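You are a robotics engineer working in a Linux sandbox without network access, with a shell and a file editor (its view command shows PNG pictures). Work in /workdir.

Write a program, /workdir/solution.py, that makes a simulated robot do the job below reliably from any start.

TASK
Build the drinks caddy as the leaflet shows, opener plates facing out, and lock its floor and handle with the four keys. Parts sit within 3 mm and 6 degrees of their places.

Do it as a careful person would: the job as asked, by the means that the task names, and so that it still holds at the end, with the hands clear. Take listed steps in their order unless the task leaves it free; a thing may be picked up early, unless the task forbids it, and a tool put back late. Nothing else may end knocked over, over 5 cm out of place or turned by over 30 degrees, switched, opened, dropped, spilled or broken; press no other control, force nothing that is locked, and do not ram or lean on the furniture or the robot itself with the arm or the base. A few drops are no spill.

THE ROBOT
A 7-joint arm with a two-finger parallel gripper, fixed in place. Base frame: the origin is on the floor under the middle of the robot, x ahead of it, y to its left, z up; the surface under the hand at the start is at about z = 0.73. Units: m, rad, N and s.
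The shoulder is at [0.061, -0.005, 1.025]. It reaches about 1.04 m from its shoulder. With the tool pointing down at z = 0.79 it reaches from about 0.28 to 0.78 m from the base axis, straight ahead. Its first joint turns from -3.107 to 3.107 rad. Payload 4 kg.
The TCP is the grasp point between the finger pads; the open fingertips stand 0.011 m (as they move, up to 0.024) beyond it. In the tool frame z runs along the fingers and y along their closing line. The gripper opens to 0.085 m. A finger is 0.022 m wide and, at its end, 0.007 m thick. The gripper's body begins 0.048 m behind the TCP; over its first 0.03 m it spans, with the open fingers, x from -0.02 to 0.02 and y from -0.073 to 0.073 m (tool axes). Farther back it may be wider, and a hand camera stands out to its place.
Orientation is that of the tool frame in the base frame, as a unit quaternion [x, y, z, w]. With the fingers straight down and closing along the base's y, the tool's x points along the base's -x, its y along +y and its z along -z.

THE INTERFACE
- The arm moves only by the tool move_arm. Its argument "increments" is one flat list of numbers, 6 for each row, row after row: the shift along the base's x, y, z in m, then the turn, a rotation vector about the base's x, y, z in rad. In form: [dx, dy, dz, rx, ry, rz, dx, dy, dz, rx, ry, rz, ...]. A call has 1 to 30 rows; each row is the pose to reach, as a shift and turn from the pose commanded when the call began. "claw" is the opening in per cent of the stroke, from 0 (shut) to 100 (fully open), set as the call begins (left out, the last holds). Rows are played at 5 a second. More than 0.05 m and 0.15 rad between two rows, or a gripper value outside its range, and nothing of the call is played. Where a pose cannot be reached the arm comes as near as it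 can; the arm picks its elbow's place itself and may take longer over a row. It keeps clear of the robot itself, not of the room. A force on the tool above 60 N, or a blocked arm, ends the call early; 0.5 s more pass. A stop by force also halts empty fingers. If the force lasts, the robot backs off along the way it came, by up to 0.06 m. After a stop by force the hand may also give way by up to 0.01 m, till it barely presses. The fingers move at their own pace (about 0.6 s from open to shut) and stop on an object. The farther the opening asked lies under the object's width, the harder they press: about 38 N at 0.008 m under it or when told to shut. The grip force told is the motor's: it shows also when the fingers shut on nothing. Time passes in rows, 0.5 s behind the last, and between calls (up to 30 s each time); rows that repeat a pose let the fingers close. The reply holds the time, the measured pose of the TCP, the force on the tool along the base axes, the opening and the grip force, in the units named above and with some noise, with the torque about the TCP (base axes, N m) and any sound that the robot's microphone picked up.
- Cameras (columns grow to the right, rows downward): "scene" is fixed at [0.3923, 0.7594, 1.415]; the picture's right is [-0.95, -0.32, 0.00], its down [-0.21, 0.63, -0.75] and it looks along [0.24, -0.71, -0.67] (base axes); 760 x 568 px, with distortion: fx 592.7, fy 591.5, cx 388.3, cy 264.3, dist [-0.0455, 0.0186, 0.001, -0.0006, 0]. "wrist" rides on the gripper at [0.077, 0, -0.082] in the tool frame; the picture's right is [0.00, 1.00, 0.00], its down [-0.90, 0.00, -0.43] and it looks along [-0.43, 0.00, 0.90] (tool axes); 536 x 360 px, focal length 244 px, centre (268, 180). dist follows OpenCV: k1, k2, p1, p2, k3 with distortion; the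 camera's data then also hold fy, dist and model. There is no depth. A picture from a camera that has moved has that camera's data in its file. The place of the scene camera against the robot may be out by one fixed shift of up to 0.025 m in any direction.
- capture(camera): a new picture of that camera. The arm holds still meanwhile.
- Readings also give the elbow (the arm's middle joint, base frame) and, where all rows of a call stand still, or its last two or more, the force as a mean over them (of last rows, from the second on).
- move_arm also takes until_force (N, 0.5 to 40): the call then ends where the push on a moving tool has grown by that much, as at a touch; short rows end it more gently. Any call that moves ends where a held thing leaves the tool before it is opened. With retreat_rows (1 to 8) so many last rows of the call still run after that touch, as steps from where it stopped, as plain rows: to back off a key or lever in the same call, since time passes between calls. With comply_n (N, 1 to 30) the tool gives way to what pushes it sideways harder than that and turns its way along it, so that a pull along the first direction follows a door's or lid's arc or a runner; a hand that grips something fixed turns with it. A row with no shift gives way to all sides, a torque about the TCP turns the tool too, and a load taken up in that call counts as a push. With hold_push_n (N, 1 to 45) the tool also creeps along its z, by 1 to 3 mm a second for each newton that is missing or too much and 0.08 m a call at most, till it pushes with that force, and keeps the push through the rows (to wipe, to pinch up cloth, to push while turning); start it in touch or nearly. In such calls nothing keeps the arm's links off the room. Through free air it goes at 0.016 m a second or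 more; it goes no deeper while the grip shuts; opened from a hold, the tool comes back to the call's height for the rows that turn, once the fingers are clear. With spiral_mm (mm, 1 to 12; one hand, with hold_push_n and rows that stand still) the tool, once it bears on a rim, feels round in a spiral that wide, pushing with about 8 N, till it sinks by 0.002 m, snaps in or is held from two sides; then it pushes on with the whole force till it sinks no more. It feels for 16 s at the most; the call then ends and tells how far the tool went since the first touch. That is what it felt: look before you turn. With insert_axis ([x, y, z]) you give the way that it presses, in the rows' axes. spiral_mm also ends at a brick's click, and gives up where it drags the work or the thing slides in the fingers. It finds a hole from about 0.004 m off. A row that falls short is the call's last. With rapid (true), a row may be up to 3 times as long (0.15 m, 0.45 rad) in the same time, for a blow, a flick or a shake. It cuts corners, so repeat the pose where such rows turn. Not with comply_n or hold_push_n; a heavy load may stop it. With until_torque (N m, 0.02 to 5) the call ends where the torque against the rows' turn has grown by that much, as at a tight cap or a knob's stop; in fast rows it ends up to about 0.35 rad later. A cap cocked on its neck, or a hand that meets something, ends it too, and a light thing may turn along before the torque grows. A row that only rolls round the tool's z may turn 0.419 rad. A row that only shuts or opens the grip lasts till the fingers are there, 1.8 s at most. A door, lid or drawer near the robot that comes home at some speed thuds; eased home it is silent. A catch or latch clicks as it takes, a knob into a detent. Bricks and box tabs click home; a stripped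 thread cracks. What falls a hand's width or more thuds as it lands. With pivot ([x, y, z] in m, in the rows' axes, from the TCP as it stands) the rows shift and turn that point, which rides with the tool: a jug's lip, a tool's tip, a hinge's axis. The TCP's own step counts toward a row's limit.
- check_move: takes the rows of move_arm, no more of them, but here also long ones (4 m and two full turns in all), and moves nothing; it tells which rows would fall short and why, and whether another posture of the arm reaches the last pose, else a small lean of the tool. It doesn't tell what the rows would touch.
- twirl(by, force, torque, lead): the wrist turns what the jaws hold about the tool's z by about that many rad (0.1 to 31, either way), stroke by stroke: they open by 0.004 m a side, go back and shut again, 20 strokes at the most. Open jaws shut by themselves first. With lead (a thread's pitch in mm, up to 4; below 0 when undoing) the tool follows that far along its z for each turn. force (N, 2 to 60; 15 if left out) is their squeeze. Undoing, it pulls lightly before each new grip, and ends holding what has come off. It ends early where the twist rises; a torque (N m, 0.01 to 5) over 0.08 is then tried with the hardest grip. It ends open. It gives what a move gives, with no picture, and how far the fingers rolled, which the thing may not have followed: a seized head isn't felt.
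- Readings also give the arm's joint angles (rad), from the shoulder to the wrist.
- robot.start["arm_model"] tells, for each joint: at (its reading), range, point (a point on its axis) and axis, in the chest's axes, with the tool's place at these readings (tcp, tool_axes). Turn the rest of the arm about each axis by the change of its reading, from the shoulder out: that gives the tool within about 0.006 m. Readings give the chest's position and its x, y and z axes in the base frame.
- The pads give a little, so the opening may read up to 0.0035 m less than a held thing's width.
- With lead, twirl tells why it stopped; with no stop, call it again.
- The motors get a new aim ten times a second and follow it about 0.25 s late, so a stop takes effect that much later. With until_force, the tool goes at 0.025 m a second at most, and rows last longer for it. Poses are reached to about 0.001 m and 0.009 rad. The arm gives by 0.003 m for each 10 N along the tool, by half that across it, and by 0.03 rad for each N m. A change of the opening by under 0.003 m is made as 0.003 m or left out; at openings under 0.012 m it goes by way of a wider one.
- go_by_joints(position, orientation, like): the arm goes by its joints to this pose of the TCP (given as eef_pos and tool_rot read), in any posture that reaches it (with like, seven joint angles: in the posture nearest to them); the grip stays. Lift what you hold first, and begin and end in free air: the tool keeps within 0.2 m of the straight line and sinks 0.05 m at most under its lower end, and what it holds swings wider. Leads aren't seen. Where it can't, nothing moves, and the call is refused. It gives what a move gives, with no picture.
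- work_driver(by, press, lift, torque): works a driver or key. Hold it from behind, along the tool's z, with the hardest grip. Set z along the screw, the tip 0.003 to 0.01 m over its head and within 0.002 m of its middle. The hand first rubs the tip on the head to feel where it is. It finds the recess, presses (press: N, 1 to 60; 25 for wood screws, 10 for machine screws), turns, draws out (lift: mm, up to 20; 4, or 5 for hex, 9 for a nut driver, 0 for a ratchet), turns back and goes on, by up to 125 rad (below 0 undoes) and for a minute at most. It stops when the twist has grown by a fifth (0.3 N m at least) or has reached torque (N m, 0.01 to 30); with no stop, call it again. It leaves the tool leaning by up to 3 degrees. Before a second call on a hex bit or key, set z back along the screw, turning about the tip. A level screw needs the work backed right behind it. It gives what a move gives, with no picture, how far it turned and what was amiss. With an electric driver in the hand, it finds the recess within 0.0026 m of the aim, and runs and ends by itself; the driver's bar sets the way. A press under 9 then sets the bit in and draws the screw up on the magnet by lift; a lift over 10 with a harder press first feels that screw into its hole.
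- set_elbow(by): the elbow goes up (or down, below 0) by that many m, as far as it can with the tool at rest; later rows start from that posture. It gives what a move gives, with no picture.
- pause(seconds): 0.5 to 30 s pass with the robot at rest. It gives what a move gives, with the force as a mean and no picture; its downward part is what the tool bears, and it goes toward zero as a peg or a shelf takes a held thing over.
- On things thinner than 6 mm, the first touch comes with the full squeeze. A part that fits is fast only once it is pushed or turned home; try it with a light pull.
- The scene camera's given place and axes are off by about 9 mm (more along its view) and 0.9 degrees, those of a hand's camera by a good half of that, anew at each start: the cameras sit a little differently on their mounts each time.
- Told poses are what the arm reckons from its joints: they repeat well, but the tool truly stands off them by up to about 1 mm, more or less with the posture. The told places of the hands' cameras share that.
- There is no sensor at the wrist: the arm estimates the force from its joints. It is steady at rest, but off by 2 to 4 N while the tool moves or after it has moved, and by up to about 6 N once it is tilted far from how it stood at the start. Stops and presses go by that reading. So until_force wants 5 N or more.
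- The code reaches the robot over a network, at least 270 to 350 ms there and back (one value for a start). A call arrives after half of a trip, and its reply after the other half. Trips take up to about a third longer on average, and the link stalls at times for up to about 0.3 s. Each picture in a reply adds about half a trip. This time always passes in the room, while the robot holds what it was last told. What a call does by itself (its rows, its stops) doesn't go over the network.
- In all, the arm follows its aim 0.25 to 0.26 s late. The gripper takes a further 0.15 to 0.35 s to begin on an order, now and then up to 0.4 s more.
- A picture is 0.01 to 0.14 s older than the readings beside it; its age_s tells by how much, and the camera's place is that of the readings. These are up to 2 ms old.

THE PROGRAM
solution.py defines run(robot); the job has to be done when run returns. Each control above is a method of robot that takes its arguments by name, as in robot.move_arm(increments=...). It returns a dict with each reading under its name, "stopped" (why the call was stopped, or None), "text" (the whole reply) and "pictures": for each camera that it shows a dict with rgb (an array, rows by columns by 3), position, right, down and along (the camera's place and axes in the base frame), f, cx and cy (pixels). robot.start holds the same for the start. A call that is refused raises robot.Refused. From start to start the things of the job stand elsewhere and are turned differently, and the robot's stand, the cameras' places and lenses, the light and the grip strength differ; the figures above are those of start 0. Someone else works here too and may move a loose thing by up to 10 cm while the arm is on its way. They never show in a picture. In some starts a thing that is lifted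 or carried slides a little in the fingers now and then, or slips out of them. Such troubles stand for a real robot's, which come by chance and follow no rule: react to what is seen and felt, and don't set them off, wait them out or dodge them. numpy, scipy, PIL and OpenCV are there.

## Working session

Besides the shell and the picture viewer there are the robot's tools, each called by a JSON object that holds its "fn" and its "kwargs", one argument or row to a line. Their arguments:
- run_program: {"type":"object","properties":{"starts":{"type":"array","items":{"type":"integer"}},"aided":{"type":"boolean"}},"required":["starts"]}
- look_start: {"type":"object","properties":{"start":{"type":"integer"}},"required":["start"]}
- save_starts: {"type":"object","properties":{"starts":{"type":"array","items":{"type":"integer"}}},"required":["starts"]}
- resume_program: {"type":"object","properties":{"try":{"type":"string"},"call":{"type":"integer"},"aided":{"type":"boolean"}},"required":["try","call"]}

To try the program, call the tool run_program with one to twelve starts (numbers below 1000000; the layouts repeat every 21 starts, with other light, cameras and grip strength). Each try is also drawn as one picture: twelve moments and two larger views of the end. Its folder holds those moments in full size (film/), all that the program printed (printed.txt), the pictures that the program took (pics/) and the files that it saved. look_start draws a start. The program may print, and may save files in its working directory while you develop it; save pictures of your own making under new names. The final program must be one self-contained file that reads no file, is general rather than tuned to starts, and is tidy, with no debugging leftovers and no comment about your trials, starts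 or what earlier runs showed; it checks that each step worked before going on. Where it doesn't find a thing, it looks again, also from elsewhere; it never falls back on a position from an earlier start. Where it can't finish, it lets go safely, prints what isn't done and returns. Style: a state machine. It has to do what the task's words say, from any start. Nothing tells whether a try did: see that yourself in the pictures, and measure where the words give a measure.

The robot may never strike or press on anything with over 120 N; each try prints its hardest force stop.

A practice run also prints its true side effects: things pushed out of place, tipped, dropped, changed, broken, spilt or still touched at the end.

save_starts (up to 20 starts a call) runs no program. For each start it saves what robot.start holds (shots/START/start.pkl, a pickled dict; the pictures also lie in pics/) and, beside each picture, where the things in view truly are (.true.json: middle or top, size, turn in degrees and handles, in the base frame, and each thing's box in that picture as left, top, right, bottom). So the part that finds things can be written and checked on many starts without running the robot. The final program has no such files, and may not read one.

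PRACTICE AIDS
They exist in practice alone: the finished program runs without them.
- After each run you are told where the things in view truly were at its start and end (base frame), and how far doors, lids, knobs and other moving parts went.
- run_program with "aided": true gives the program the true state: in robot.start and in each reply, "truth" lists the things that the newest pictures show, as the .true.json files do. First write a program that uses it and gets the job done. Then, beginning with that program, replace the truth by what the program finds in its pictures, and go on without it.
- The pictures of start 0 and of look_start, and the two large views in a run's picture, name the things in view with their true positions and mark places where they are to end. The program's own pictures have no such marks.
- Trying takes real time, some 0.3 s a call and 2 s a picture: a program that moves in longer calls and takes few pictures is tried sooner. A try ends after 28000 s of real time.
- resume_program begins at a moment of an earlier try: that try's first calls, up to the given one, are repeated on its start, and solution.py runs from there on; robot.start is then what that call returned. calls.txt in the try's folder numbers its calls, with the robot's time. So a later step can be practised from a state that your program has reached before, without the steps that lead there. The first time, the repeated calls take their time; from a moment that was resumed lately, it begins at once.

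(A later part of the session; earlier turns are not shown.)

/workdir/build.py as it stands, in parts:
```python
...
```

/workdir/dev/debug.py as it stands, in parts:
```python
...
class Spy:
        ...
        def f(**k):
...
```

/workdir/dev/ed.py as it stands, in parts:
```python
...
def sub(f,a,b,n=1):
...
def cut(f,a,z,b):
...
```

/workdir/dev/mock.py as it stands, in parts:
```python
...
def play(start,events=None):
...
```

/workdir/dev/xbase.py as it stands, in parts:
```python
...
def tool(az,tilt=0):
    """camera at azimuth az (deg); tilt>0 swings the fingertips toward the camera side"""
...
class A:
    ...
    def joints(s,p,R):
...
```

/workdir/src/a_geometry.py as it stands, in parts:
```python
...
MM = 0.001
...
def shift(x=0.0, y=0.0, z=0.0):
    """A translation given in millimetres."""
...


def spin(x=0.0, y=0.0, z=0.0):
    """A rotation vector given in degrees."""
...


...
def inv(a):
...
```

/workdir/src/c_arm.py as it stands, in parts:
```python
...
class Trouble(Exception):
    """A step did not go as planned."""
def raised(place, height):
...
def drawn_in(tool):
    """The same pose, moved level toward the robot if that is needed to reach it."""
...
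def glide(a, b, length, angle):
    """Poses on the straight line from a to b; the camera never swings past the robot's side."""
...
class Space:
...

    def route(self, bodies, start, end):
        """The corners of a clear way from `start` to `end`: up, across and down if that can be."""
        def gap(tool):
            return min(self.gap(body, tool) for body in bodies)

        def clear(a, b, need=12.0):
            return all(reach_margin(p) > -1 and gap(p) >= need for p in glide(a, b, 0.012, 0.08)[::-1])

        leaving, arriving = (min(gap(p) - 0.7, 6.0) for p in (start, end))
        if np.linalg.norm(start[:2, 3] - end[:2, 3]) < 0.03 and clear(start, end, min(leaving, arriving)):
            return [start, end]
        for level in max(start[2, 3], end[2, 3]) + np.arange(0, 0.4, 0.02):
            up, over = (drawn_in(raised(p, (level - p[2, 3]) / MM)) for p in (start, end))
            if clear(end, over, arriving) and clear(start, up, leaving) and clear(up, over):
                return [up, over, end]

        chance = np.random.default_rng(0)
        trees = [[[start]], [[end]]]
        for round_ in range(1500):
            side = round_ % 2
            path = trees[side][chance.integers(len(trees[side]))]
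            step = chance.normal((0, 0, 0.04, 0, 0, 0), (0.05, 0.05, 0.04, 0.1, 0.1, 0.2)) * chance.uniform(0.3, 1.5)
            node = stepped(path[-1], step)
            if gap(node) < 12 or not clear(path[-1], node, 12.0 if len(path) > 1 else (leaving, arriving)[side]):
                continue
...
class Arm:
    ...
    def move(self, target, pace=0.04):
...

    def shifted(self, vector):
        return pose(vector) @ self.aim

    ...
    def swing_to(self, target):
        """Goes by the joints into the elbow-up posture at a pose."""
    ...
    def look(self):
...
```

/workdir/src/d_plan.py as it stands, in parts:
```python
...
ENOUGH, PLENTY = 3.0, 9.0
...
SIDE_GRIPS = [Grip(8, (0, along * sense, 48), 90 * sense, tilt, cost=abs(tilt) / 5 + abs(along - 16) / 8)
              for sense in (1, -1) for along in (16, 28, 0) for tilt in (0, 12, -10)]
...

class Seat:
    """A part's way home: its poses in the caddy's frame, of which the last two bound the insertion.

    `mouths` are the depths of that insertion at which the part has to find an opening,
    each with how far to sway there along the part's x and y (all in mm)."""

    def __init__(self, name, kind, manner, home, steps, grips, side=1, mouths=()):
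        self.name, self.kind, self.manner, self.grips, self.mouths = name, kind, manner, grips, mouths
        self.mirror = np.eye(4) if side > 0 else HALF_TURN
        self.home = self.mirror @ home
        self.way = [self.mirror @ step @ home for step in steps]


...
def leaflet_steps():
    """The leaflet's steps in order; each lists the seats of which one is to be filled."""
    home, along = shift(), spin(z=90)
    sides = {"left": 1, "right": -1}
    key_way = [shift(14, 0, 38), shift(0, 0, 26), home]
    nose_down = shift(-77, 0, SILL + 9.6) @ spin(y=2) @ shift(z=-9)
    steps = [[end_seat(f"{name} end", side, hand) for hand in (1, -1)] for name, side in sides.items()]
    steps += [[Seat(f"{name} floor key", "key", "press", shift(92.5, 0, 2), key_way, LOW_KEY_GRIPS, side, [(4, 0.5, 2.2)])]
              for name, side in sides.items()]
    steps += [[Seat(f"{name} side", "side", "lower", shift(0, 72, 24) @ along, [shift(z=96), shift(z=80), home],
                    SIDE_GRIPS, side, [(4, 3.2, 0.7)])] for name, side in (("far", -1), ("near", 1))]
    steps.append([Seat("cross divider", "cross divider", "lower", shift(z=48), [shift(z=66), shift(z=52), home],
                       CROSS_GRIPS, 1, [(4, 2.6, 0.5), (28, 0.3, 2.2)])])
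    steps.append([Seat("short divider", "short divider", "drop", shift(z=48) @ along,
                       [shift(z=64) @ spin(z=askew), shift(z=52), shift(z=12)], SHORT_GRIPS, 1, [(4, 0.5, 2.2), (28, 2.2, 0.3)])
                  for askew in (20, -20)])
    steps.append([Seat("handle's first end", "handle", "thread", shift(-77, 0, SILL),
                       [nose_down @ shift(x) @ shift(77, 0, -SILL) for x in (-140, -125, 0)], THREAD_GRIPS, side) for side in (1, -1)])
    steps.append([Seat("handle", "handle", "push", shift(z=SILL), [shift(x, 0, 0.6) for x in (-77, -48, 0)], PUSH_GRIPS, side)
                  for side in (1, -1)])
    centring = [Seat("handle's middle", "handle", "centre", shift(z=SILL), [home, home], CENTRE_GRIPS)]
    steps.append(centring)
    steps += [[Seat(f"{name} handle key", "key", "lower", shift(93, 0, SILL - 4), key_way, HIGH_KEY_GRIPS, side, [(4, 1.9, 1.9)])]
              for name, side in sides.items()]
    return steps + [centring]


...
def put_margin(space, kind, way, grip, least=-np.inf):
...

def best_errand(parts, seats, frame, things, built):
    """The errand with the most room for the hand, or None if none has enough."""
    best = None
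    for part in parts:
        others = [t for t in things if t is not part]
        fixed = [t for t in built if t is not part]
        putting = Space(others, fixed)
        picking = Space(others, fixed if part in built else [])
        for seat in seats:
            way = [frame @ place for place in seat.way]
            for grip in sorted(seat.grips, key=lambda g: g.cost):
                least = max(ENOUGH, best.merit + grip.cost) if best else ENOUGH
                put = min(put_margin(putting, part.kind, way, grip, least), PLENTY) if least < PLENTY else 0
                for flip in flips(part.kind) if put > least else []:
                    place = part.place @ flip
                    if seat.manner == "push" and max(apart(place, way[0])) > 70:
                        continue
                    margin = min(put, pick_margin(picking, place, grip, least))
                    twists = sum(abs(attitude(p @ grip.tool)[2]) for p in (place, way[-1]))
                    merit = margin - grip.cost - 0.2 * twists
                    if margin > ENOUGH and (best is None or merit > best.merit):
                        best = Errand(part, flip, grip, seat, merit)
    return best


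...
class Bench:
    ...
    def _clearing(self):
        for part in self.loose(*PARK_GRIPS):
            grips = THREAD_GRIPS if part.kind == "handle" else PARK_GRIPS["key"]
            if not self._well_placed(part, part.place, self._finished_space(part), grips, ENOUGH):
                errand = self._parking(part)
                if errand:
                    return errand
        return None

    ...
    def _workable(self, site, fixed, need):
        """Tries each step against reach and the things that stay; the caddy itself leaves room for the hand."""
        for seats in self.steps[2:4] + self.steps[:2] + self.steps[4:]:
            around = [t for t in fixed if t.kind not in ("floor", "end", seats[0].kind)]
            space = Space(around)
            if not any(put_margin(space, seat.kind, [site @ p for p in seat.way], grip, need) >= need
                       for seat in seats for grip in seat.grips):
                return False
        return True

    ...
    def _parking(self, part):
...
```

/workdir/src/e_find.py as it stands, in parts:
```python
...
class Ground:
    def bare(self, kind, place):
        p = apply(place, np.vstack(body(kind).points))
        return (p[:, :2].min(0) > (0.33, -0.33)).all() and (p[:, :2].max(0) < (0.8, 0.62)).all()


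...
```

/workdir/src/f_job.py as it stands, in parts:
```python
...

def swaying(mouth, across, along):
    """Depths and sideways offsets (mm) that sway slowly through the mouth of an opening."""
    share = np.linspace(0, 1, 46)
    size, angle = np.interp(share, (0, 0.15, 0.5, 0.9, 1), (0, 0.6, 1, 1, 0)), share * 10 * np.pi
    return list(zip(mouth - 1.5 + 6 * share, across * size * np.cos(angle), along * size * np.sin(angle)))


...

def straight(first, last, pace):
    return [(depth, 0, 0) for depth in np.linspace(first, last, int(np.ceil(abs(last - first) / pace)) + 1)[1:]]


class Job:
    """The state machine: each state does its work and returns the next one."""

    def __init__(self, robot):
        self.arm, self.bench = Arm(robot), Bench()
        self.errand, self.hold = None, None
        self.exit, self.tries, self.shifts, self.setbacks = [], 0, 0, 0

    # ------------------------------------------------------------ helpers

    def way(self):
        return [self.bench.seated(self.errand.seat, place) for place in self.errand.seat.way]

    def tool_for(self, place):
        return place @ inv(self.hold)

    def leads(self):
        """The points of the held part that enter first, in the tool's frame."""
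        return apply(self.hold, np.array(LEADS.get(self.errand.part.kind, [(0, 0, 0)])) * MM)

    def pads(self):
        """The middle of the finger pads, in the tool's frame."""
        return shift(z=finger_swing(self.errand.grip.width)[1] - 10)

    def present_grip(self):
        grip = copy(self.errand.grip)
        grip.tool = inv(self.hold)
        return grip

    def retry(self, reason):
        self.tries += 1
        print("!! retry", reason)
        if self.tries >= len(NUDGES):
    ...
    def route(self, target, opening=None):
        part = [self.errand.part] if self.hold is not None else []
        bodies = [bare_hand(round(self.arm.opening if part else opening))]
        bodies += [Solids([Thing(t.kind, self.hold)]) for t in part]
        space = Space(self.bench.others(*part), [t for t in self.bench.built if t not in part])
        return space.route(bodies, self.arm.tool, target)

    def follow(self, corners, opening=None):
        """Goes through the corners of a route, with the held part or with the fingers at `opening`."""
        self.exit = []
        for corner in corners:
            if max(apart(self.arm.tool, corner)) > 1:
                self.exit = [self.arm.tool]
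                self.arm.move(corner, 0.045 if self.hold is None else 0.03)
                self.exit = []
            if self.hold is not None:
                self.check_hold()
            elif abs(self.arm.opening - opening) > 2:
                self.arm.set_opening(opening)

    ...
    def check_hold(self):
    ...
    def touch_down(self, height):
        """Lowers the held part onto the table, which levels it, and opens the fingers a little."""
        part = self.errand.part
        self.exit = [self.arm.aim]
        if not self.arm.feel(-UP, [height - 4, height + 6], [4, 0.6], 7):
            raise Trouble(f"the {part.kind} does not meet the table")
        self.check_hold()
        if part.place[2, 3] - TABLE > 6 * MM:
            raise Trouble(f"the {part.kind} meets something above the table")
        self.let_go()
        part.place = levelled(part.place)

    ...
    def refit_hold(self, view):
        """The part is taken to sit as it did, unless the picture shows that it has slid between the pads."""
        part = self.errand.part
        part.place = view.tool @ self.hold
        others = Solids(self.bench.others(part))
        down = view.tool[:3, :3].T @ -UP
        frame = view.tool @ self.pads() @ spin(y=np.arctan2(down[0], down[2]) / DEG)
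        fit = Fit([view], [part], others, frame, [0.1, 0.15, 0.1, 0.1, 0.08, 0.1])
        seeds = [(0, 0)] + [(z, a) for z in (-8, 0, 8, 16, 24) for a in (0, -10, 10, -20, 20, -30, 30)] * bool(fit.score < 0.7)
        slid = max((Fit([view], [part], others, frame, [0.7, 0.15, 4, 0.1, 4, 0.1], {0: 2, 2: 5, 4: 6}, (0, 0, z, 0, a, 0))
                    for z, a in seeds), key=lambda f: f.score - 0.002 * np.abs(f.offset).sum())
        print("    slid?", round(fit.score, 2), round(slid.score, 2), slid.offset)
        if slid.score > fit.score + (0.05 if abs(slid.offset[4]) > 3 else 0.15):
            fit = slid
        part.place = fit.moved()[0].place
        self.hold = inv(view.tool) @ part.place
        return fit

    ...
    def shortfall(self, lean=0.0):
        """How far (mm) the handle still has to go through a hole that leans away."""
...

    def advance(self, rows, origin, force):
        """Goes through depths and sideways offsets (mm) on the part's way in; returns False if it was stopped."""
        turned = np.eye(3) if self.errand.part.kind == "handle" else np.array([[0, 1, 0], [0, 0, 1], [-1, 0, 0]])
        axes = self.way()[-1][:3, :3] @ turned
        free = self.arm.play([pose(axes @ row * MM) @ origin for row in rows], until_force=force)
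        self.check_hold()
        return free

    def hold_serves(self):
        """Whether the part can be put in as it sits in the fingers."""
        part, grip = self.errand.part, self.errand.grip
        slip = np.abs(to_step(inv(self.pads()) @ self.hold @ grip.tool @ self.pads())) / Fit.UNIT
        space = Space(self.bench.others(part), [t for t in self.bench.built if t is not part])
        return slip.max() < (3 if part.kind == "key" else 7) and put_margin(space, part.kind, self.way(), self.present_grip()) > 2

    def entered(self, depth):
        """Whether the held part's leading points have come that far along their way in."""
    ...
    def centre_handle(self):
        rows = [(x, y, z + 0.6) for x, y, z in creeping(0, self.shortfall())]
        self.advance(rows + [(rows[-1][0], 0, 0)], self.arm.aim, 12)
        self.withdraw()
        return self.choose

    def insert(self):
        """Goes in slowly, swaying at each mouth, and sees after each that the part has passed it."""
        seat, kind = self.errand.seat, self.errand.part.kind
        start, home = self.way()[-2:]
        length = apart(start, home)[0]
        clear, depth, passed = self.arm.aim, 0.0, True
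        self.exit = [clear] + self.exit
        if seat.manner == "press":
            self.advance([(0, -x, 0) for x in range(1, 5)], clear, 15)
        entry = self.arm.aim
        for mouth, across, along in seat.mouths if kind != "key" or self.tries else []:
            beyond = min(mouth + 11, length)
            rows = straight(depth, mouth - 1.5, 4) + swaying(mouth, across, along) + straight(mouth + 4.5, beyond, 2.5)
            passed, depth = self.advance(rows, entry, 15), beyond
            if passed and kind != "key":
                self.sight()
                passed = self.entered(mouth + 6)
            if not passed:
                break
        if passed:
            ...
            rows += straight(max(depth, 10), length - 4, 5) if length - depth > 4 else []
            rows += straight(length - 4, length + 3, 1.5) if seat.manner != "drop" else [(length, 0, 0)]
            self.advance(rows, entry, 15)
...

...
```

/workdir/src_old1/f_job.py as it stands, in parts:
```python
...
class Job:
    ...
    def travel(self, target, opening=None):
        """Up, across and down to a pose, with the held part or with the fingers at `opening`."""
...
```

```bash
cd /workdir; cat dev/ed.py dev/t_plan.py dev/lib.py s.sh d.sh; cat dev/mock.py; ls shots | head -80 | tr '\n' ' '; ls runs | tail -40 | tr '\n' ' '
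```

```text
import re
def sub(f,a,b,n=1):
    s=open(f).read(); assert s.count(a)>=1,(f,a); open(f,'w').write(s.replace(a,b) if n==0 else s.replace(a,b,n))
def cut(f,a,z,b):
    s=open(f).read(); i=s.index(a); j=s.index(z,i); open(f,'w').write(s[:i]+b+s[j:])
A,B,C,D,E,F=[f'/workdir/src/{x}.py' for x in 'a_geometry b_vision c_arm d_plan e_find f_job'.split()]
from lib import *
from t_map import top
import sys
def sim(lay,T=None):
    if T is None: V,T=load(survey_logs()[lay])
    b=Bench(); fl=[t for t in T if t.kind=='floor'][0]
    if fl.place[1,0]<0: fl.place=fl.place@HALF_TURN
    b.things=T; b.built=[fl]; b.ground=Ground(); out=[]; t0=time.time(); im=None
    try:
        for k in range(30):
            if not b.steps: break
            e=b.next_errand(); old=e.part.place
            if e.seat.manner=='drag': e.part.place=b.frame@e.seat.way[-1]
            else: e.part.place=b.frame@e.seat.home
            if e.seat.manner in('park','drag'): out.append(f"{e.seat.manner[0].upper()}:{e.part.kind}{apart(old,e.part.place)[0]:.0f}/{e.merit:.0f}")
            else:
                if im is None: im=top([t for t in T if t is not e.part],390)
                b.steps.pop(0); out.append(f"{e.merit:.0f}")
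                if e.part not in b.built: b.built.append(e.part)
    except Trouble as t: out.append('TROUBLE '+str(t))
    print(lay,' '.join(out),f'{time.time()-t0:.0f}s',flush=True)
    im=top(T,390) if im is None else im
    cv2.putText(im,str(lay),(5,20),0,0.7,(0,0,0),2)
    return im
if __name__=='__main__':
    from multiprocessing import Pool
    L=list(map(int,sys.argv[1:])) or list(survey_logs())
    sheet(Pool(2).map(sim,L,1),2200)
import glob,pickle,time,sys
for f in sorted(glob.glob('/workdir/src/*.py')): exec(compile(open(f).read(),f,'exec'))
np.set_printoptions(precision=2,suppress=True,linewidth=200)
TABLE_TOP = Thing("table", on_table(0.6, 0, 0), Shape().solid(2, rectangle(-600, 600, -1200, 1200), -90, 0, 3000))
def survey_logs():
    out={}
    for d in glob.glob('/workdir/runs/00[678]_start*')+glob.glob('/workdir/runs/*_svy*'):
        out[int(d.split('start')[1])]=d
    return dict(sorted(out.items()))
def load(d):
    L=pickle.load(open(d+'/log.pkl','rb'))
    T={}
    for x in L:
        for t in x.get('truth') or []:
            if 'yaw' in t and 'size' in t: T[(t['name'],tuple(t['centre']))]=t
    things=[]
    for t in T.values():
        k=t['name'].replace('caddy ','').replace('tusk ','').replace('end rack','rack').replace('board rack','rack')
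        if k not in SHAPES: continue
        p=on_table(*t['centre'][:2],t['yaw']*DEG); p[2,3]=t['foot_top_z'][0]
        if t['name']=='end rack': p=p@spin(z=180)
        if k=='leaflet': p=p@spin(z=90)@shift(-96.5)
        things.append(Thing(k,p))
    ln=Lens(); V=[View(x['pictures']['wrist'],x['gripper_width']*1000,ln) for x in L[1:] if 'wrist' in x['pictures']]
    return V,things
def draw(view,things,others=(),sc=2,box=None):
    im=cv2.resize(view.rgb,None,fx=sc,fy=sc,interpolation=cv2.INTER_CUBIC).clip(0,255); im=((im/255)**0.8*255).astype(np.uint8)
    for t in things:
        g=Samples(view,[t],Solids([o for o in list(things)+list(others) if o is not t and o.kind!='hand']),3)
        if not g.count: continue
        ok=g.match(np.zeros(g.count),0.8)[1]>0.2
        for u,o in zip(g.pixels,ok): cv2.circle(im,tuple(np.rint(((u+0.5)*sc-0.5)*16).astype(int).tolist()),14,(0,255,0) if o else (255,0,255),-1,cv2.LINE_AA,4)
    if box: im=im[box[1]*sc:box[3]*sc,box[0]*sc:box[2]*sc]
    return im
def sheet(ims,W=2150,name='/workdir/pics/a.png'):
    x=y=h=0; pl=[]
    for im in ims:
        if x+im.shape[1]>W: x=0;y+=h+2;h=0
        pl.append((x,y)); x+=im.shape[1]+2; h=max(h,im.shape[0])
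    M=np.zeros((y+h,max(a+im.shape[1] for (a,b),im in zip(pl,ims)),3),np.uint8)
    for (a,b),im in zip(pl,ims): M[b:b+im.shape[0],a:a+im.shape[1]]=im
    cv2.imwrite(name,M[...,::-1])
#!/bin/bash
# s.sh run : short story of each try
for d in /workdir/runs/$1*; do echo "--- $(basename $d): $(grep -E "^==|!!|^Not|^Done|^>>" $d/dbg.txt | sed 's/: [a-z ]* at \[.*/;/; s/^== //; s/.s spot on the table/-park/; s/left /L/; s/right /R/; s/floor key/fk/; s/handle key/hk/; s/ divider//; s/trouble in //; s/ the / /g; s/handle.s first end/h1/; s/handle.s middle/hm/' | uniq -c | sed 's/^ *1 //' | tr -s ' ' | tr '\n' ' ' | cut -c1-${2:-700})"; done
#!/bin/bash
# d.sh run pattern lines-after [lines-before]
grep -B${4:-0} -A${3:-30} -m1 -- "$2" /workdir/runs/$1/dbg.txt | tr -s ' ' | sed 's/\[ /[/g; s/ \]/]/g; s/ -\?0\. / 0 /g; s/ -\?0\. / 0 /g; s/ R\[[^]]*\]//; s/ el[0-9.]*//; s/stopped in row/stop/; s/ the force on the tool.*/ force/; s/ move / m/; s/^ //' | ( [ -n "$T" ] && cat || sed 's/ T\[[^]]*\]//' ) | sed -E 's/([0-9]\.[0-9])[0-9]( |\])/\1\2/g' | cut -c1-${W:-170}
"""crude offline stand-in: kinematic arm, flat-shaded renderer, parts stick to the hand"""
import sys,os,pickle,numpy as np,cv2
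from scipy.spatial import HalfspaceIntersection, ConvexHull
import lib
from lib import *
COL={'floor':(235,195,140),'end':(150,105,55),'side':(225,185,125),'cross divider':(95,40,35),'short divider':(235,205,150),'handle':(235,210,160),'key':(85,55,42),'rack':(110,90,75),'key block':(120,100,85),'leaflet':(225,225,220),'hand':(35,35,35)}
def render(cam,things,f=244.1,S=1):
    W,H=536,360; im=np.zeros((H,W,3),np.float32); im[:]=(125,130,135); Z=np.full((H,W),9.,np.float32)
    for t in things:
        M=inv(cam)@t.place; sols=t.shape.solids[:9] if t.kind=='hand' else t.shape.solids
        for planes,pts in sols:
            P=apply(M,pts); 
            if P[:,2].max()<0.01: continue
            u=P[:,:2]/np.maximum(P[:,2:],0.005)*f+(268,180)
            x0,y0=np.clip(np.floor(u.min(0)),0,(W,H)).astype(int); x1,y1=np.clip(np.ceil(u.max(0))+1,0,(W,H)).astype(int)
            if x1<=x0 or y1<=y0: continue
            n=planes[:,:3]@M[:3,:3].T; d=planes[:,3]+n@M[:3,3]
            X,Y=np.meshgrid((np.arange(x0,x1)-268)/f,(np.arange(y0,y1)-180)/f); R=np.stack([X,Y,np.ones_like(X)],-1).astype(np.float32)
            k=R@n.T.astype(np.float32); k[np.abs(k)<1e-9]=1e-9; tt=d.astype(np.float32)/k
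            en=np.where(k<0,tt,0); i=en.argmax(-1); en=en.max(-1); le=np.where(k>0,tt,9).min(-1)
            m=(en<le)&(en>0)&(en<Z[y0:y1,x0:x1]); nw=planes[:,:3]@t.place[:3,:3].T
            sh=(0.62+0.38*nw[:,2]+0.13*nw[:,0]+0.07*nw[:,1])[i]
            if t.kind in('floor','handle','key block'):
                L=apply(inv(M),R*en[...,None])/MM
                for hx in ((-92.5,92.5) if t.kind!='key block' else (-66,-22,22,66)): sh=np.where((abs(L[...,0]-hx)<6.1)&(abs(L[...,1])<6.1),0.15,sh)
            Z[y0:y1,x0:x1][m]=en[m]; im[y0:y1,x0:x1][m]=sh[m][:,None]*COL[t.kind]
    return np.clip(cv2.GaussianBlur(im,(0,0),0.8)+np.random.randn(H,W,3)*1.5,0,255).astype(np.uint8)
class Mock:
    class Refused(Exception): pass
    def __init__(s,start,events=None):
        V,s.T=load(survey_logs()[start]); s.tool=pose((0.5,0.1,1.02),DOWN); s.w=85.2; s.held=None; s.t=0; s.events=events or (lambda m,n:None); s.n=0
        s.start=s.reply(); s.start['truth']=s.truth(); s.worst=99
    def truth(s):
        nm={'floor':'caddy floor'}; out=[]
        for t in s.T:
            p=t.place@shift(96.5)@spin(z=-90) if t.kind=='leaflet' else t.place
            out.append(dict(name=nm.get(t.kind,t.kind),centre=p[:3,3].round(4).tolist(),yaw=heading(p)/DEG,size=0,tilt=round(np.degrees(np.arccos(min(p[2,2],1)))),foot_top_z=[p[2,3],0]))
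        return out
    def reply(s,stop=None):
        s.t+=1.5; s.n+=1; s.events(s,s.n)
        return dict(stopped=stop,text='',time_s=s.t,eef_pos=s.tool[:3,3].round(4).tolist(),tool_rot=Rotation.from_matrix(s.tool[:3,:3]).as_quat().round(3).tolist(),contact_force=[0,0,0],ft_torque=[0,0,0],gripper_width=s.w/1000,gripper_force=0,elbow=[0,0,1.4],pictures={})
    def go_by_joints(s,position,orientation,like): s.tool=pose(position,Rotation.from_quat(orientation).as_matrix()); return s.reply()
    def pause(s,seconds): return s.reply()
    def grip(s,w):
        if s.held and w>s.w:
            p=s.held.place
            if s.held.kind=='short divider' and 0.78<p[2,3]<0.8: p[2,3]=0.778
            if abs(p[2,3]-TABLE)<0.003 and p[2,2]>0.97: s.held.place=on_table(*p[:2,3],heading(p))
            fl=[t for t in s.T if t.kind=='floor'][0]
            for st in leaflet_steps():
                for se in st:
                    for f in (np.eye(4),HALF_TURN):
                        for f2 in (np.eye(4),HALF_TURN):
                            h=fl.place@f@se.home@f2
                            if se.kind==s.held.kind and max(apart(h,s.held.place))<(1.5 if se.kind=='handle' else 5): s.held.place=h
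            s.held=None
        if w<s.w and not s.held:
            for t in s.T:
                ys=np.arange(-s.w/2,s.w/2,0.1); inside=np.zeros(len(ys),bool)
                for dx in (-8,0,8):
                  for dz in (3,9):
                    P=apply(s.tool,np.c_[ys*0+dx,ys,ys*0+finger_swing(s.w)[1]-dz]*MM)
                    for pl in Solids([t]).planes: inside|=((P@pl[:,:3].T-pl[:,3]).max(1)<0)
                if inside.any() and np.ptp(ys[inside])>w:
                    t.place=pose(-s.tool[:3,1]*(ys[inside].max()+ys[inside].min())/2*MM)@t.place
                    H=inv(s.tool)@t.place; a=H[:3,np.abs(H[1,:3]).argmax()]; a=a*np.sign(a[1]); c=shift(z=finger_swing(s.w)[1]-6)
                    H=c@pose(rotation=turn(np.cross(a,[0,1,0])))@inv(c)@H; t.place=s.tool@H
                    s.held=t; s.H=H; s.w=min((6,8,11,18,26,28,48,50,72),key=lambda x:abs(x-np.ptp(ys[inside])+0.7)); return
        if not s.held: s.w=w
    def move_arm(s,increments,claw=None,until_force=None,**k):
        R=np.reshape(increments,(-1,6)); assert 1<=len(R)<=30
        d=np.diff(np.vstack([np.zeros(6),R]),axis=0)
        if np.linalg.norm(d[:,:3],axis=1).max()>0.05: raise s.Refused('long row')
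        if claw is not None: s.grip(claw*0.852)
        t0=s.tool; other=Solids([t for t in s.T if t is not s.held]+[TABLE_TOP])
        for r in R:
            new=stepped(t0,r)
            if reach_margin(new)<-3: print('MOCK out of reach',s.n,reach_margin(new))
            g=other.gap(bare_hand(round(s.w)),new)/MM
            if g<0 and not until_force: print('MOCK hand hits',s.n,round(g,1))
            if s.held:
                p=new@s.H; low=min(q[:,2].min() for q in Solids([Thing(s.held.kind,p)]).points)
                if low<TABLE-1e-5 and until_force and r[2]<-1e-3:
                    s.tool=raised(new,(TABLE-low)/MM); s.held.place=s.tool@s.H; return s.reply('force')
                fl=[t for t in s.T if t.kind=='floor'][0]; q=(inv(fl.place)@p)[:3,3]/MM
                home={'key':2 if q[2]<100 else 168.3,'side':24,'cross divider':48}.get(s.held.kind)
                if home and until_force and r[2]<-1e-3 and abs(q[0])<100 and abs(q[1])<80 and q[2]<home:
                    s.tool=raised(new,home-q[2]); s.held.place=s.tool@s.H; return s.reply('force')
                s.held.place=p
            s.tool=new
        return s.reply()
    def capture(s,camera):
        cam=s.tool@CAMERA_MOUNT; s.n+=1
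        rgb=render(cam@from_step(np.array([2,-3,4,.2,-.3,.2])*Fit.UNIT),s.T+[Thing('hand',s.tool,hand_shape(s.w))])
        return dict(truth=s.truth(),pictures={'wrist':dict(rgb=rgb,position=cam[:3,3],right=cam[:3,0],down=cam[:3,1],along=cam[:3,2],f=244.1,cx=268,cy=180)})
def play(start,events=None):
    d=f'/workdir/runs/mock{start}'; os.makedirs(d,exist_ok=True); os.chdir(d)
    g={}; exec(compile(open('/workdir/solution.py').read(),'solution.py','exec'),g); m=Mock(start,events); g['run'](m); return m
if __name__=='__main__':
    for a in sys.argv[1:]: t0=time.time(); m=play(int(a)); print('mock',a,m.n,'calls',round(time.time()-t0),'s')
0 1 10 11 12 13 14 15 16 17 18 19 2 3 4 5 6 7 8 9 014_start16 014_start4 015_start1 015_start14 015_start16 015_start4 016_start22 016_start25 016_start35 016_start37 017_start35 017_start42 017_start47 017_start58 018_start58 019_start35 019_start58 019_start64 019_start67 019_start72 019_start76 020_start35 021_start105 021_start106 021_start107 021_start108 021_start109 021_start110 021_start111 021_start112 021_start113 021_start114 021_start115 021_start116 mock0 mock1 mock14 mock16 mock4 mock5 
```

```bash
cd /workdir/dev; cat > e1.py <<'EOF'
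from ed import *
# --- insertion stages live with the seats
cut(F,'def swaying(','class Job:','')
sub(D,'''class Seat:
    """A part's way home: its poses in the caddy's frame, of which the last two bound the insertion.

    `mouths` are the depths of that insertion at which the part has to find an opening,
    each with how far to sway there along the part's x and y (all in mm)."""

    def __init__(self, name, kind, manner, home, steps, grips, side=1, mouths=()):
        self.name, self.kind, self.manner, self.grips, self.mouths = name, kind, manner, grips, mouths
''','''def straight(first, last, pace):
    """Rows of an insertion. Each gives the depth, two sideways offsets (mm) and a pitch (degrees)."""
    return [(depth, 0, 0, 0) for depth in np.linspace(first, last, int(np.ceil(abs(last - first) / pace)) + 1)[1:]]


def swaying(first, mouth, last, across, along):
    """Rows that go slowly and in circles through the mouth of an opening."""
    share = np.linspace(0, 1, 46)
    size, angle = np.interp(share, (0, 0.15, 0.5, 0.9, 1), (0, 0.6, 1, 1, 0)), share * 10 * np.pi
    circles = zip(mouth - 1.5 + 6 * share, across * size * np.cos(angle), along * size * np.sin(angle), 0 * share)
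    return straight(first, mouth - 1.5, 2) + list(circles) + straight(mouth + 4.5, last, 2)


def creeping(first, last, radius=1.4):
    """A slow advance in circles that swell and shrink, so that an end that leans along is set free again."""
    swells = int(np.ceil(abs(last - first) / 5))
    share = np.linspace(0, 1, 27 * swells + 1)[1:]
    size, angle = radius * np.abs(np.sin(share * swells * np.pi)), share * swells * 7.5 * np.pi
    return list(zip(first + (last - first) * share, size * np.cos(angle), size * np.sin(angle), 0 * share))


def corner_by_corner():
    """A side goes in pitched: one corner finds its groove, and is pushed deep into it while the other finds its own."""
    rows = swaying(0, 5, 10, 2.5, 0) + swaying(10, 15.4, 30, 2.5, 0)
    return [(depth, across, np.interp(depth, (0, 2, 10, 13.5, 20, 26), (0, 3, 3, -2.5, -2.5, 0)),
             np.interp(depth, (0, 1.5, 22, 30), (0, 4, 4, 0))) for depth, across, _, _ in rows]


class Seat:
    """A part's way home: its poses in the caddy's frame, of which the last two bound the insertion.

    `stages` hold the rows that take the part through each opening on that last stretch."""

    def __init__(self, name, kind, manner, home, steps, grips, side=1, stages=()):
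        self.name, self.kind, self.manner, self.grips, self.stages = name, kind, manner, grips, stages
''')
sub(D,'''LOW_KEY_GRIPS, side, [(4, 0.5, 2.2)])]
''','''LOW_KEY_GRIPS, side,
                    [swaying(0, 4, 15, 0.5, 2.2)])] ''')
sub(D,''')])]               for name''',''')])] for name''')
sub(D,'''[shift(z=96), shift(z=80), home],
                    SIDE_GRIPS, side, [(4, 3.2, 0.7)])]''','''[shift(z=96), shift(z=86), home],
                    SIDE_GRIPS, side, [corner_by_corner()])]''')
sub(D,'''    steps.append([Seat("cross divider"''','''    halving = [swaying(0, 4, 15, 2.1, 2.1), swaying(15, 28, 39, 2.1, 2.1)]
    steps.append([Seat("cross divider"''')
sub(D,'[(4, 2.6, 0.5), (28, 0.3, 2.2)]','halving')
sub(D,'[(4, 0.5, 2.2), (28, 2.2, 0.3)]','halving')
sub(D,'''HIGH_KEY_GRIPS, side, [(4, 1.9, 1.9)])]
              for name''','''HIGH_KEY_GRIPS, side,
                    [swaying(0, 4, 15, 1.9, 1.9)])] for name''')
cut(F,'    def advance(','    def hold_serves','''    def advance(self, rows, origin, force):
        """Takes the tool from `origin` through some rows of the part's way in; returns False if it was stopped."""
        frame = self.way()[-2]
        steps = [shift(depth, a, b) if self.errand.part.kind == "handle" else shift(a, b, -depth) @ spin(x=pitch)
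                 for depth, a, b, pitch in rows]
        free = self.arm.play([frame @ step @ inv(frame) @ origin for step in steps], until_force=force)
        self.check_hold()
        return free

''')
sub(F,'''        rows = [(x, y, z + 0.6) for x, y, z in creeping(0, self.shortfall())]
        self.advance(rows + [(rows[-1][0], 0, 0)], self.arm.aim, 12)''','''        rows = [(x, y, z + 0.6, 0) for x, y, z, _ in creeping(0, self.shortfall())]
        self.advance(rows + [(rows[-1][0], 0, 0, 0)], self.arm.aim, 12)''')
sub(F,'[(0, -x, 0) for x in range(1, 5)]','[(0, -x, 0, 0) for x in range(1, 5)]')
cut(F,'        for mouth, across, along in seat.mouths','            if not passed:','''        for rows in seat.stages if kind != "key" or self.tries else []:
            passed, depth = self.advance(rows, entry, 15), rows[-1][0]
            if passed and kind != "key" and seat.manner != "drop":
                self.refit_hold(self.arm.look())
                passed = self.entered(depth - 5)
''')
sub(F,'[(length, 0, 0)]','[(length, 0, 0, 0)]')
# --- room for a part that slides down in the fingers
sub(C,'''    def route(self, bodies, start, end):
        """The corners of a clear way from `start` to `end`: up, across and down if that can be."""''','''    def route(self, bodies, start, end, sag=0):
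        """The corners of a clear way from `start` to `end`: up, across and down if that can be.

        The way across leaves room for a held part to slide down by `sag` millimetres."""''')
cut(C,'        for level in max(start[2, 3]','        chance =','''        for slack in sorted({sag, 0}, reverse=True):
            for level in max(start[2, 3], end[2, 3]) + np.arange(0, 0.4, 0.02):
                up, over = (drawn_in(raised(p, (level - p[2, 3]) / MM)) for p in (start, end))
                if (clear(end, over, arriving) and clear(start, up, leaving) and clear(up, over)
                        and (not slack or clear(raised(up, -slack), raised(over, -slack), 3))):
                    return [up, over, end]

''')
sub(F,'return space.route(bodies, self.arm.tool, target)','return space.route(bodies, self.arm.tool, target, sum(40 if t.kind == "end" else 25 for t in part))')
sub(F,'for z in (-8, 0, 8, 16, 24) for','for z in range(-8, 41, 8) for')
sub(F,'key=lambda f: f.score - 0.002 * np.abs(f.offset).sum())','key=lambda f: f.score - np.abs(f.offset) @ (0.002, 0, 0.001, 0, 0.004, 0))')
sub(F,'[height - 4, height + 6], [4, 0.6]','[height - 4, height + 14], [4, 0.6]')
sub(F,'TABLE > 6 * MM','TABLE > 9 * MM')
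# --- the first end pushes the floor along a little
sub(D,'''            if not any(put_margin(space, seat.kind, [site @ p for p in seat.way], grip, need) >= need
                       for seat in seats for grip in seat.grips):
                return False''','''            for frame in [site] + [site @ shift(-6)] * (seats is self.steps[1]):
                if not any(put_margin(space, seat.kind, [frame @ p for p in seat.way], grip, need) >= need
                           for seat in seats for grip in seat.grips):
                    return False''')
sub(D,'def best_errand(parts, seats, frame, things, built):','def best_errand(parts, seats, frame, things, built, enough=ENOUGH):')
sub(D,'max(ENOUGH, best.merit + grip.cost) if best else ENOUGH','max(enough, best.merit + grip.cost) if best else enough')
sub(D,'if margin > ENOUGH and (best','if margin > enough and (best')
sub(D,'''                errand = self._parking(part)
        if errand is None:
            raise Trouble(f"there is no way''','''                errand = self._parking(part)
        errand = errand or best_errand(parts, seats, self.frame, self.things, self.built, 0.5)
        if errand is None:
            raise Trouble(f"there is no way''')
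sub(E,'(0.33, -0.33)','(0.42, -0.33)')
sub(F,'''                self.exit = [self.arm.tool]
                self.arm.move(corner, 0.045 if self.hold is None else 0.03)
''','''                self.exit = [self.arm.tool]
                self.arm.travel(corner, 0.045 if self.hold is None else 0.03)
''')
sub(C,'''    def shifted(self''','''    def travel(self, target, pace):
        """A move; high above the table, an arm that has wound itself up gets there by its joints."""
        if self.play(glide(self.aim, target, pace, 0.13)):
            return
        if min(self.tool[2, 3], target[2, 3]) < 1.02 or np.linalg.norm(self.force) > 15:
            raise Trouble(f"the arm did not get to its pose ({self.stopped})")
        self.swing_to(target)

    def shifted(self''')
EOF
python e1.py; grep -n "swaying(0, 4" -B1 ../src/d_plan.py; OMP_NUM_THREADS=1 python t_plan.py; cd ..; python build.py; cd dev; python mock.py 4
```

```text
112-    steps += [[Seat(f"{name} floor key", "key", "press", shift(92.5, 0, 2), key_way, LOW_KEY_GRIPS, side,
113:                    [swaying(0, 4, 15, 0.5, 2.2)])] for name, side in sides.items()]
--
115-                    SIDE_GRIPS, side, [corner_by_corner()])] for name, side in (("far", -1), ("near", 1))]
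116:    halving = [swaying(0, 4, 15, 2.1, 2.1), swaying(15, 28, 39, 2.1, 2.1)]
--
128-    steps += [[Seat(f"{name} handle key", "key", "lower", shift(93, 0, SILL - 4), key_way, HIGH_KEY_GRIPS, side,
129:                    [swaying(0, 4, 15, 1.9, 1.9)])] for name, side in sides.items()]
1 9 9 6 5 9 9 8 9 8 8 8 6 4 8 1s
0 P:handle395/7 P:key33/5 D:floor15/8 9 9 5 6 8 9 2 9 7 8 8 6 6 8 2s
3 P:handle284/7 P:key35/6 9 9 6 6 9 9 8 9 8 8 8 6 6 8 1s
2 P:handle352/9 P:key165/4 P:key153/6 9 7 6 6 8 9 6 9 7 8 8 6 6 8 2s
4 P:key21/5 P:key23/9 9 9 6 6 8 9 2 9 8 9 9 6 6 9 1s
5 P:handle62/4 P:key93/4 P:key99/4 D:floor15/9 7 9 5 6 9 6 5 9 6 8 8 6 P:key14/5 5 8 1s
6 P:handle104/8 D:floor15/9 9 9 6 6 9 9 8 9 6 9 9 6 6 9 1s
7 P:key97/6 9 9 6 6 9 9 8 9 2 8 8 6 6 8 1s
8 P:handle236/8 P:key27/9 P:key32/6 P:key35/7 9 9 5 6 9 9 7 9 8 8 8 6 6 8 1s
9 P:key91/3 D:floor15/9 9 9 6 6 9 9 6 9 8 8 8 6 6 8 1s
11 P:key52/3 P:key25/7 D:floor15/9 9 9 5 6 9 8 3 9 4 8 8 7 6 8 1s
10 P:handle343/5 P:key27/9 9 7 6 6 9 9 8 9 6 8 8 6 6 8 1s
12 P:handle47/8 P:key136/0 P:key77/-2 D:floor15/8 9 9 6 6 9 9 8 9 7 8 8 6 6 8 1s
14 9 9 6 5 9 9 7 9 8 9 9 7 6 9 1s
13 P:key17/7 9 9 P:handle65/7 6 6 9 9 8 9 8 8 8 6 6 8 3s
15 P:handle229/7 P:key97/5 D:floor0/8 7 9 6 6 8 9 5 9 8 8 8 7 6 8 1s
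16 P:handle112/7 P:key117/5 9 9 6 6 9 9 8 9 6 8 8 6 6 8 1s
18 P:key43/8 9 9 6 6 9 9 2 9 8 9 9 6 P:key187/3 6 9 1s
17 P:handle378/5 P:key139/4 P:key120/-3 P:handle20/7 D:floor15/8 9 9 6 6 8 9 7 9 6 8 8 6 P:key20/6 6 8 1s
19 P:handle23/8 P:key44/9 9 9 6 6 9 9 8 9 8 8 8 6 6 8 1s
1741 lines
MOCK hand hits 138 -0.5
Not done: the floor is not where it was

mock 4 307 calls 18 s
```

```bash
cd /workdir; ./s.sh mock4; ./d.sh mock4 "!! " 3 22
```

```text
--- mock4:  2 key-park; Lend; Rend; Lfk; Rfk; far side; near side; cross;  5 !! align : floor is not where it was Not done: floor is not where it was 
[196] 218s m1 [0. 0 0 0 0 0.] c0 -> [0.5709, 0.5495, 0.7909] F[0, 0, 0] w6.0 
lift
[197] 219s m3 [0. 0 35. 0 0 -0.] -> [0.5709, 0.5495, 0.8259] F[0, 0, 0] w6.0 
carry
[198] 220s m8 [-41.8 -52.1 211. -0.0 0.0 -0.] -> [0.5291, 0.4974, 1.0369] F[0, 0, 0] w6.0 
[199] 222s m9 [22.7 -257.8 0 0.0 0 6.0] -> [0.5519, 0.2396, 1.0369] F[0, 0, 0] w6.0 
?? caddy floor is 5 mm off the model: [0.557, 0.245, 0.7] yaw -89.99999999999999 tilt 0
?? end is 5 mm off the model: [0.557, 0.168, 0.7] yaw -90.0 tilt 0
?? key is 5 mm off the model: [0.557, 0.3375, 0.732] yaw -90.0 tilt 0
?? key is 5 mm off the model: [0.557, 0.1525, 0.732] yaw 90.0 tilt 0
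[200] picture 52
slid? 0.9 0.9 [-1.4 0.0 -2.3 -0.0 2.3 0.0]
refit_hold cross divider x1 score 0.9 n170 off [-0.0 -0.0 0 -0.0 0 0.]
[201] 224s m5 [0.0 -0.0 -140. 0.0 -0.0 0.0] -> [0.5519, 0.2395, 0.8969] F[0, 0, 0] w6.0 
align
?? caddy floor is 5 mm off the model: [0.557, 0.245, 0.7] yaw -89.99999999999999 tilt 0
?? end is 5 mm off the model: [0.557, 0.168, 0.7] yaw -90.0 tilt 0
?? key is 5 mm off the model: [0.557, 0.3375, 0.732] yaw -90.0 tilt 0
?? key is 5 mm off the model: [0.557, 0.1525, 0.732] yaw 90.0 tilt 0
[202] picture 53
slid? 0.9 0.9 [-0.6 0.0 -0.6 -0.0 1.4 0.0]
refit_hold cross divider x1 score 0.9 n170 off [-0.0 0 0 -0.0 0 -0.]
!! trouble in align : the floor is not where it was
recover
[203] 225s m5 [0.0 0.0 147.5 0.0 -0.0 -0.0] -> [0.552, 0.2395, 1.0444] F[0, 0, 0] w6.0 
[204] 226s m5 [-106.8 -89.5 0 -0.0 -13.4 -0.0] -> [0.4452, 0.15, 1.0444] F[0, 0, 0] w6.0 
```

```bash
cd /workdir/dev; sed -i "s/(1.5 if se.kind=='handle' else 5)/(1.5 if se.kind=='handle' else 7)/" mock.py; (python mock.py 4 & python mock.py 5; wait); cd ..; ./s.sh mock4; ./s.sh mock5
```

```text
MOCK hand hits 69 -0.8
MOCK hand hits 70 -0.8
MOCK hand hits 70 -0.8
MOCK hand hits 70 -0.8
MOCK hand hits 70 -0.8
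MOCK hand hits 115 -0.9
MOCK hand hits 137 -0.5
Done: the caddy is built and locked.

mock 4 339 calls 44 s
MOCK hand hits 99 -1.1
MOCK hand hits 100 -1.1
MOCK hand hits 100 -1.1
MOCK hand hits 100 -1.1
MOCK hand hits 100 -1.1
MOCK hand hits 122 -0.1
MOCK hand hits 123 -0.1
MOCK hand hits 123 -0.1
MOCK hand hits 123 -0.1
MOCK hand hits 123 -0.1
MOCK hand hits 149 -0.8
MOCK hand hits 173 -0.7
Done: the caddy is built and locked.

mock 5 390 calls 45 s
--- mock4:  2 key-park; Lend; Rend; Lfk; Rfk; far side; near side; cross; short; h1; handle; Lhk; Rhk; Done: caddy is built and locked. 
--- mock5: handle-park;  2 key-park; floor's site; Lend; Rend; Lfk; Rfk; far side; near side; cross; short; h1; handle; Lhk; key-park; Rhk; Done: caddy is built and locked. 
```

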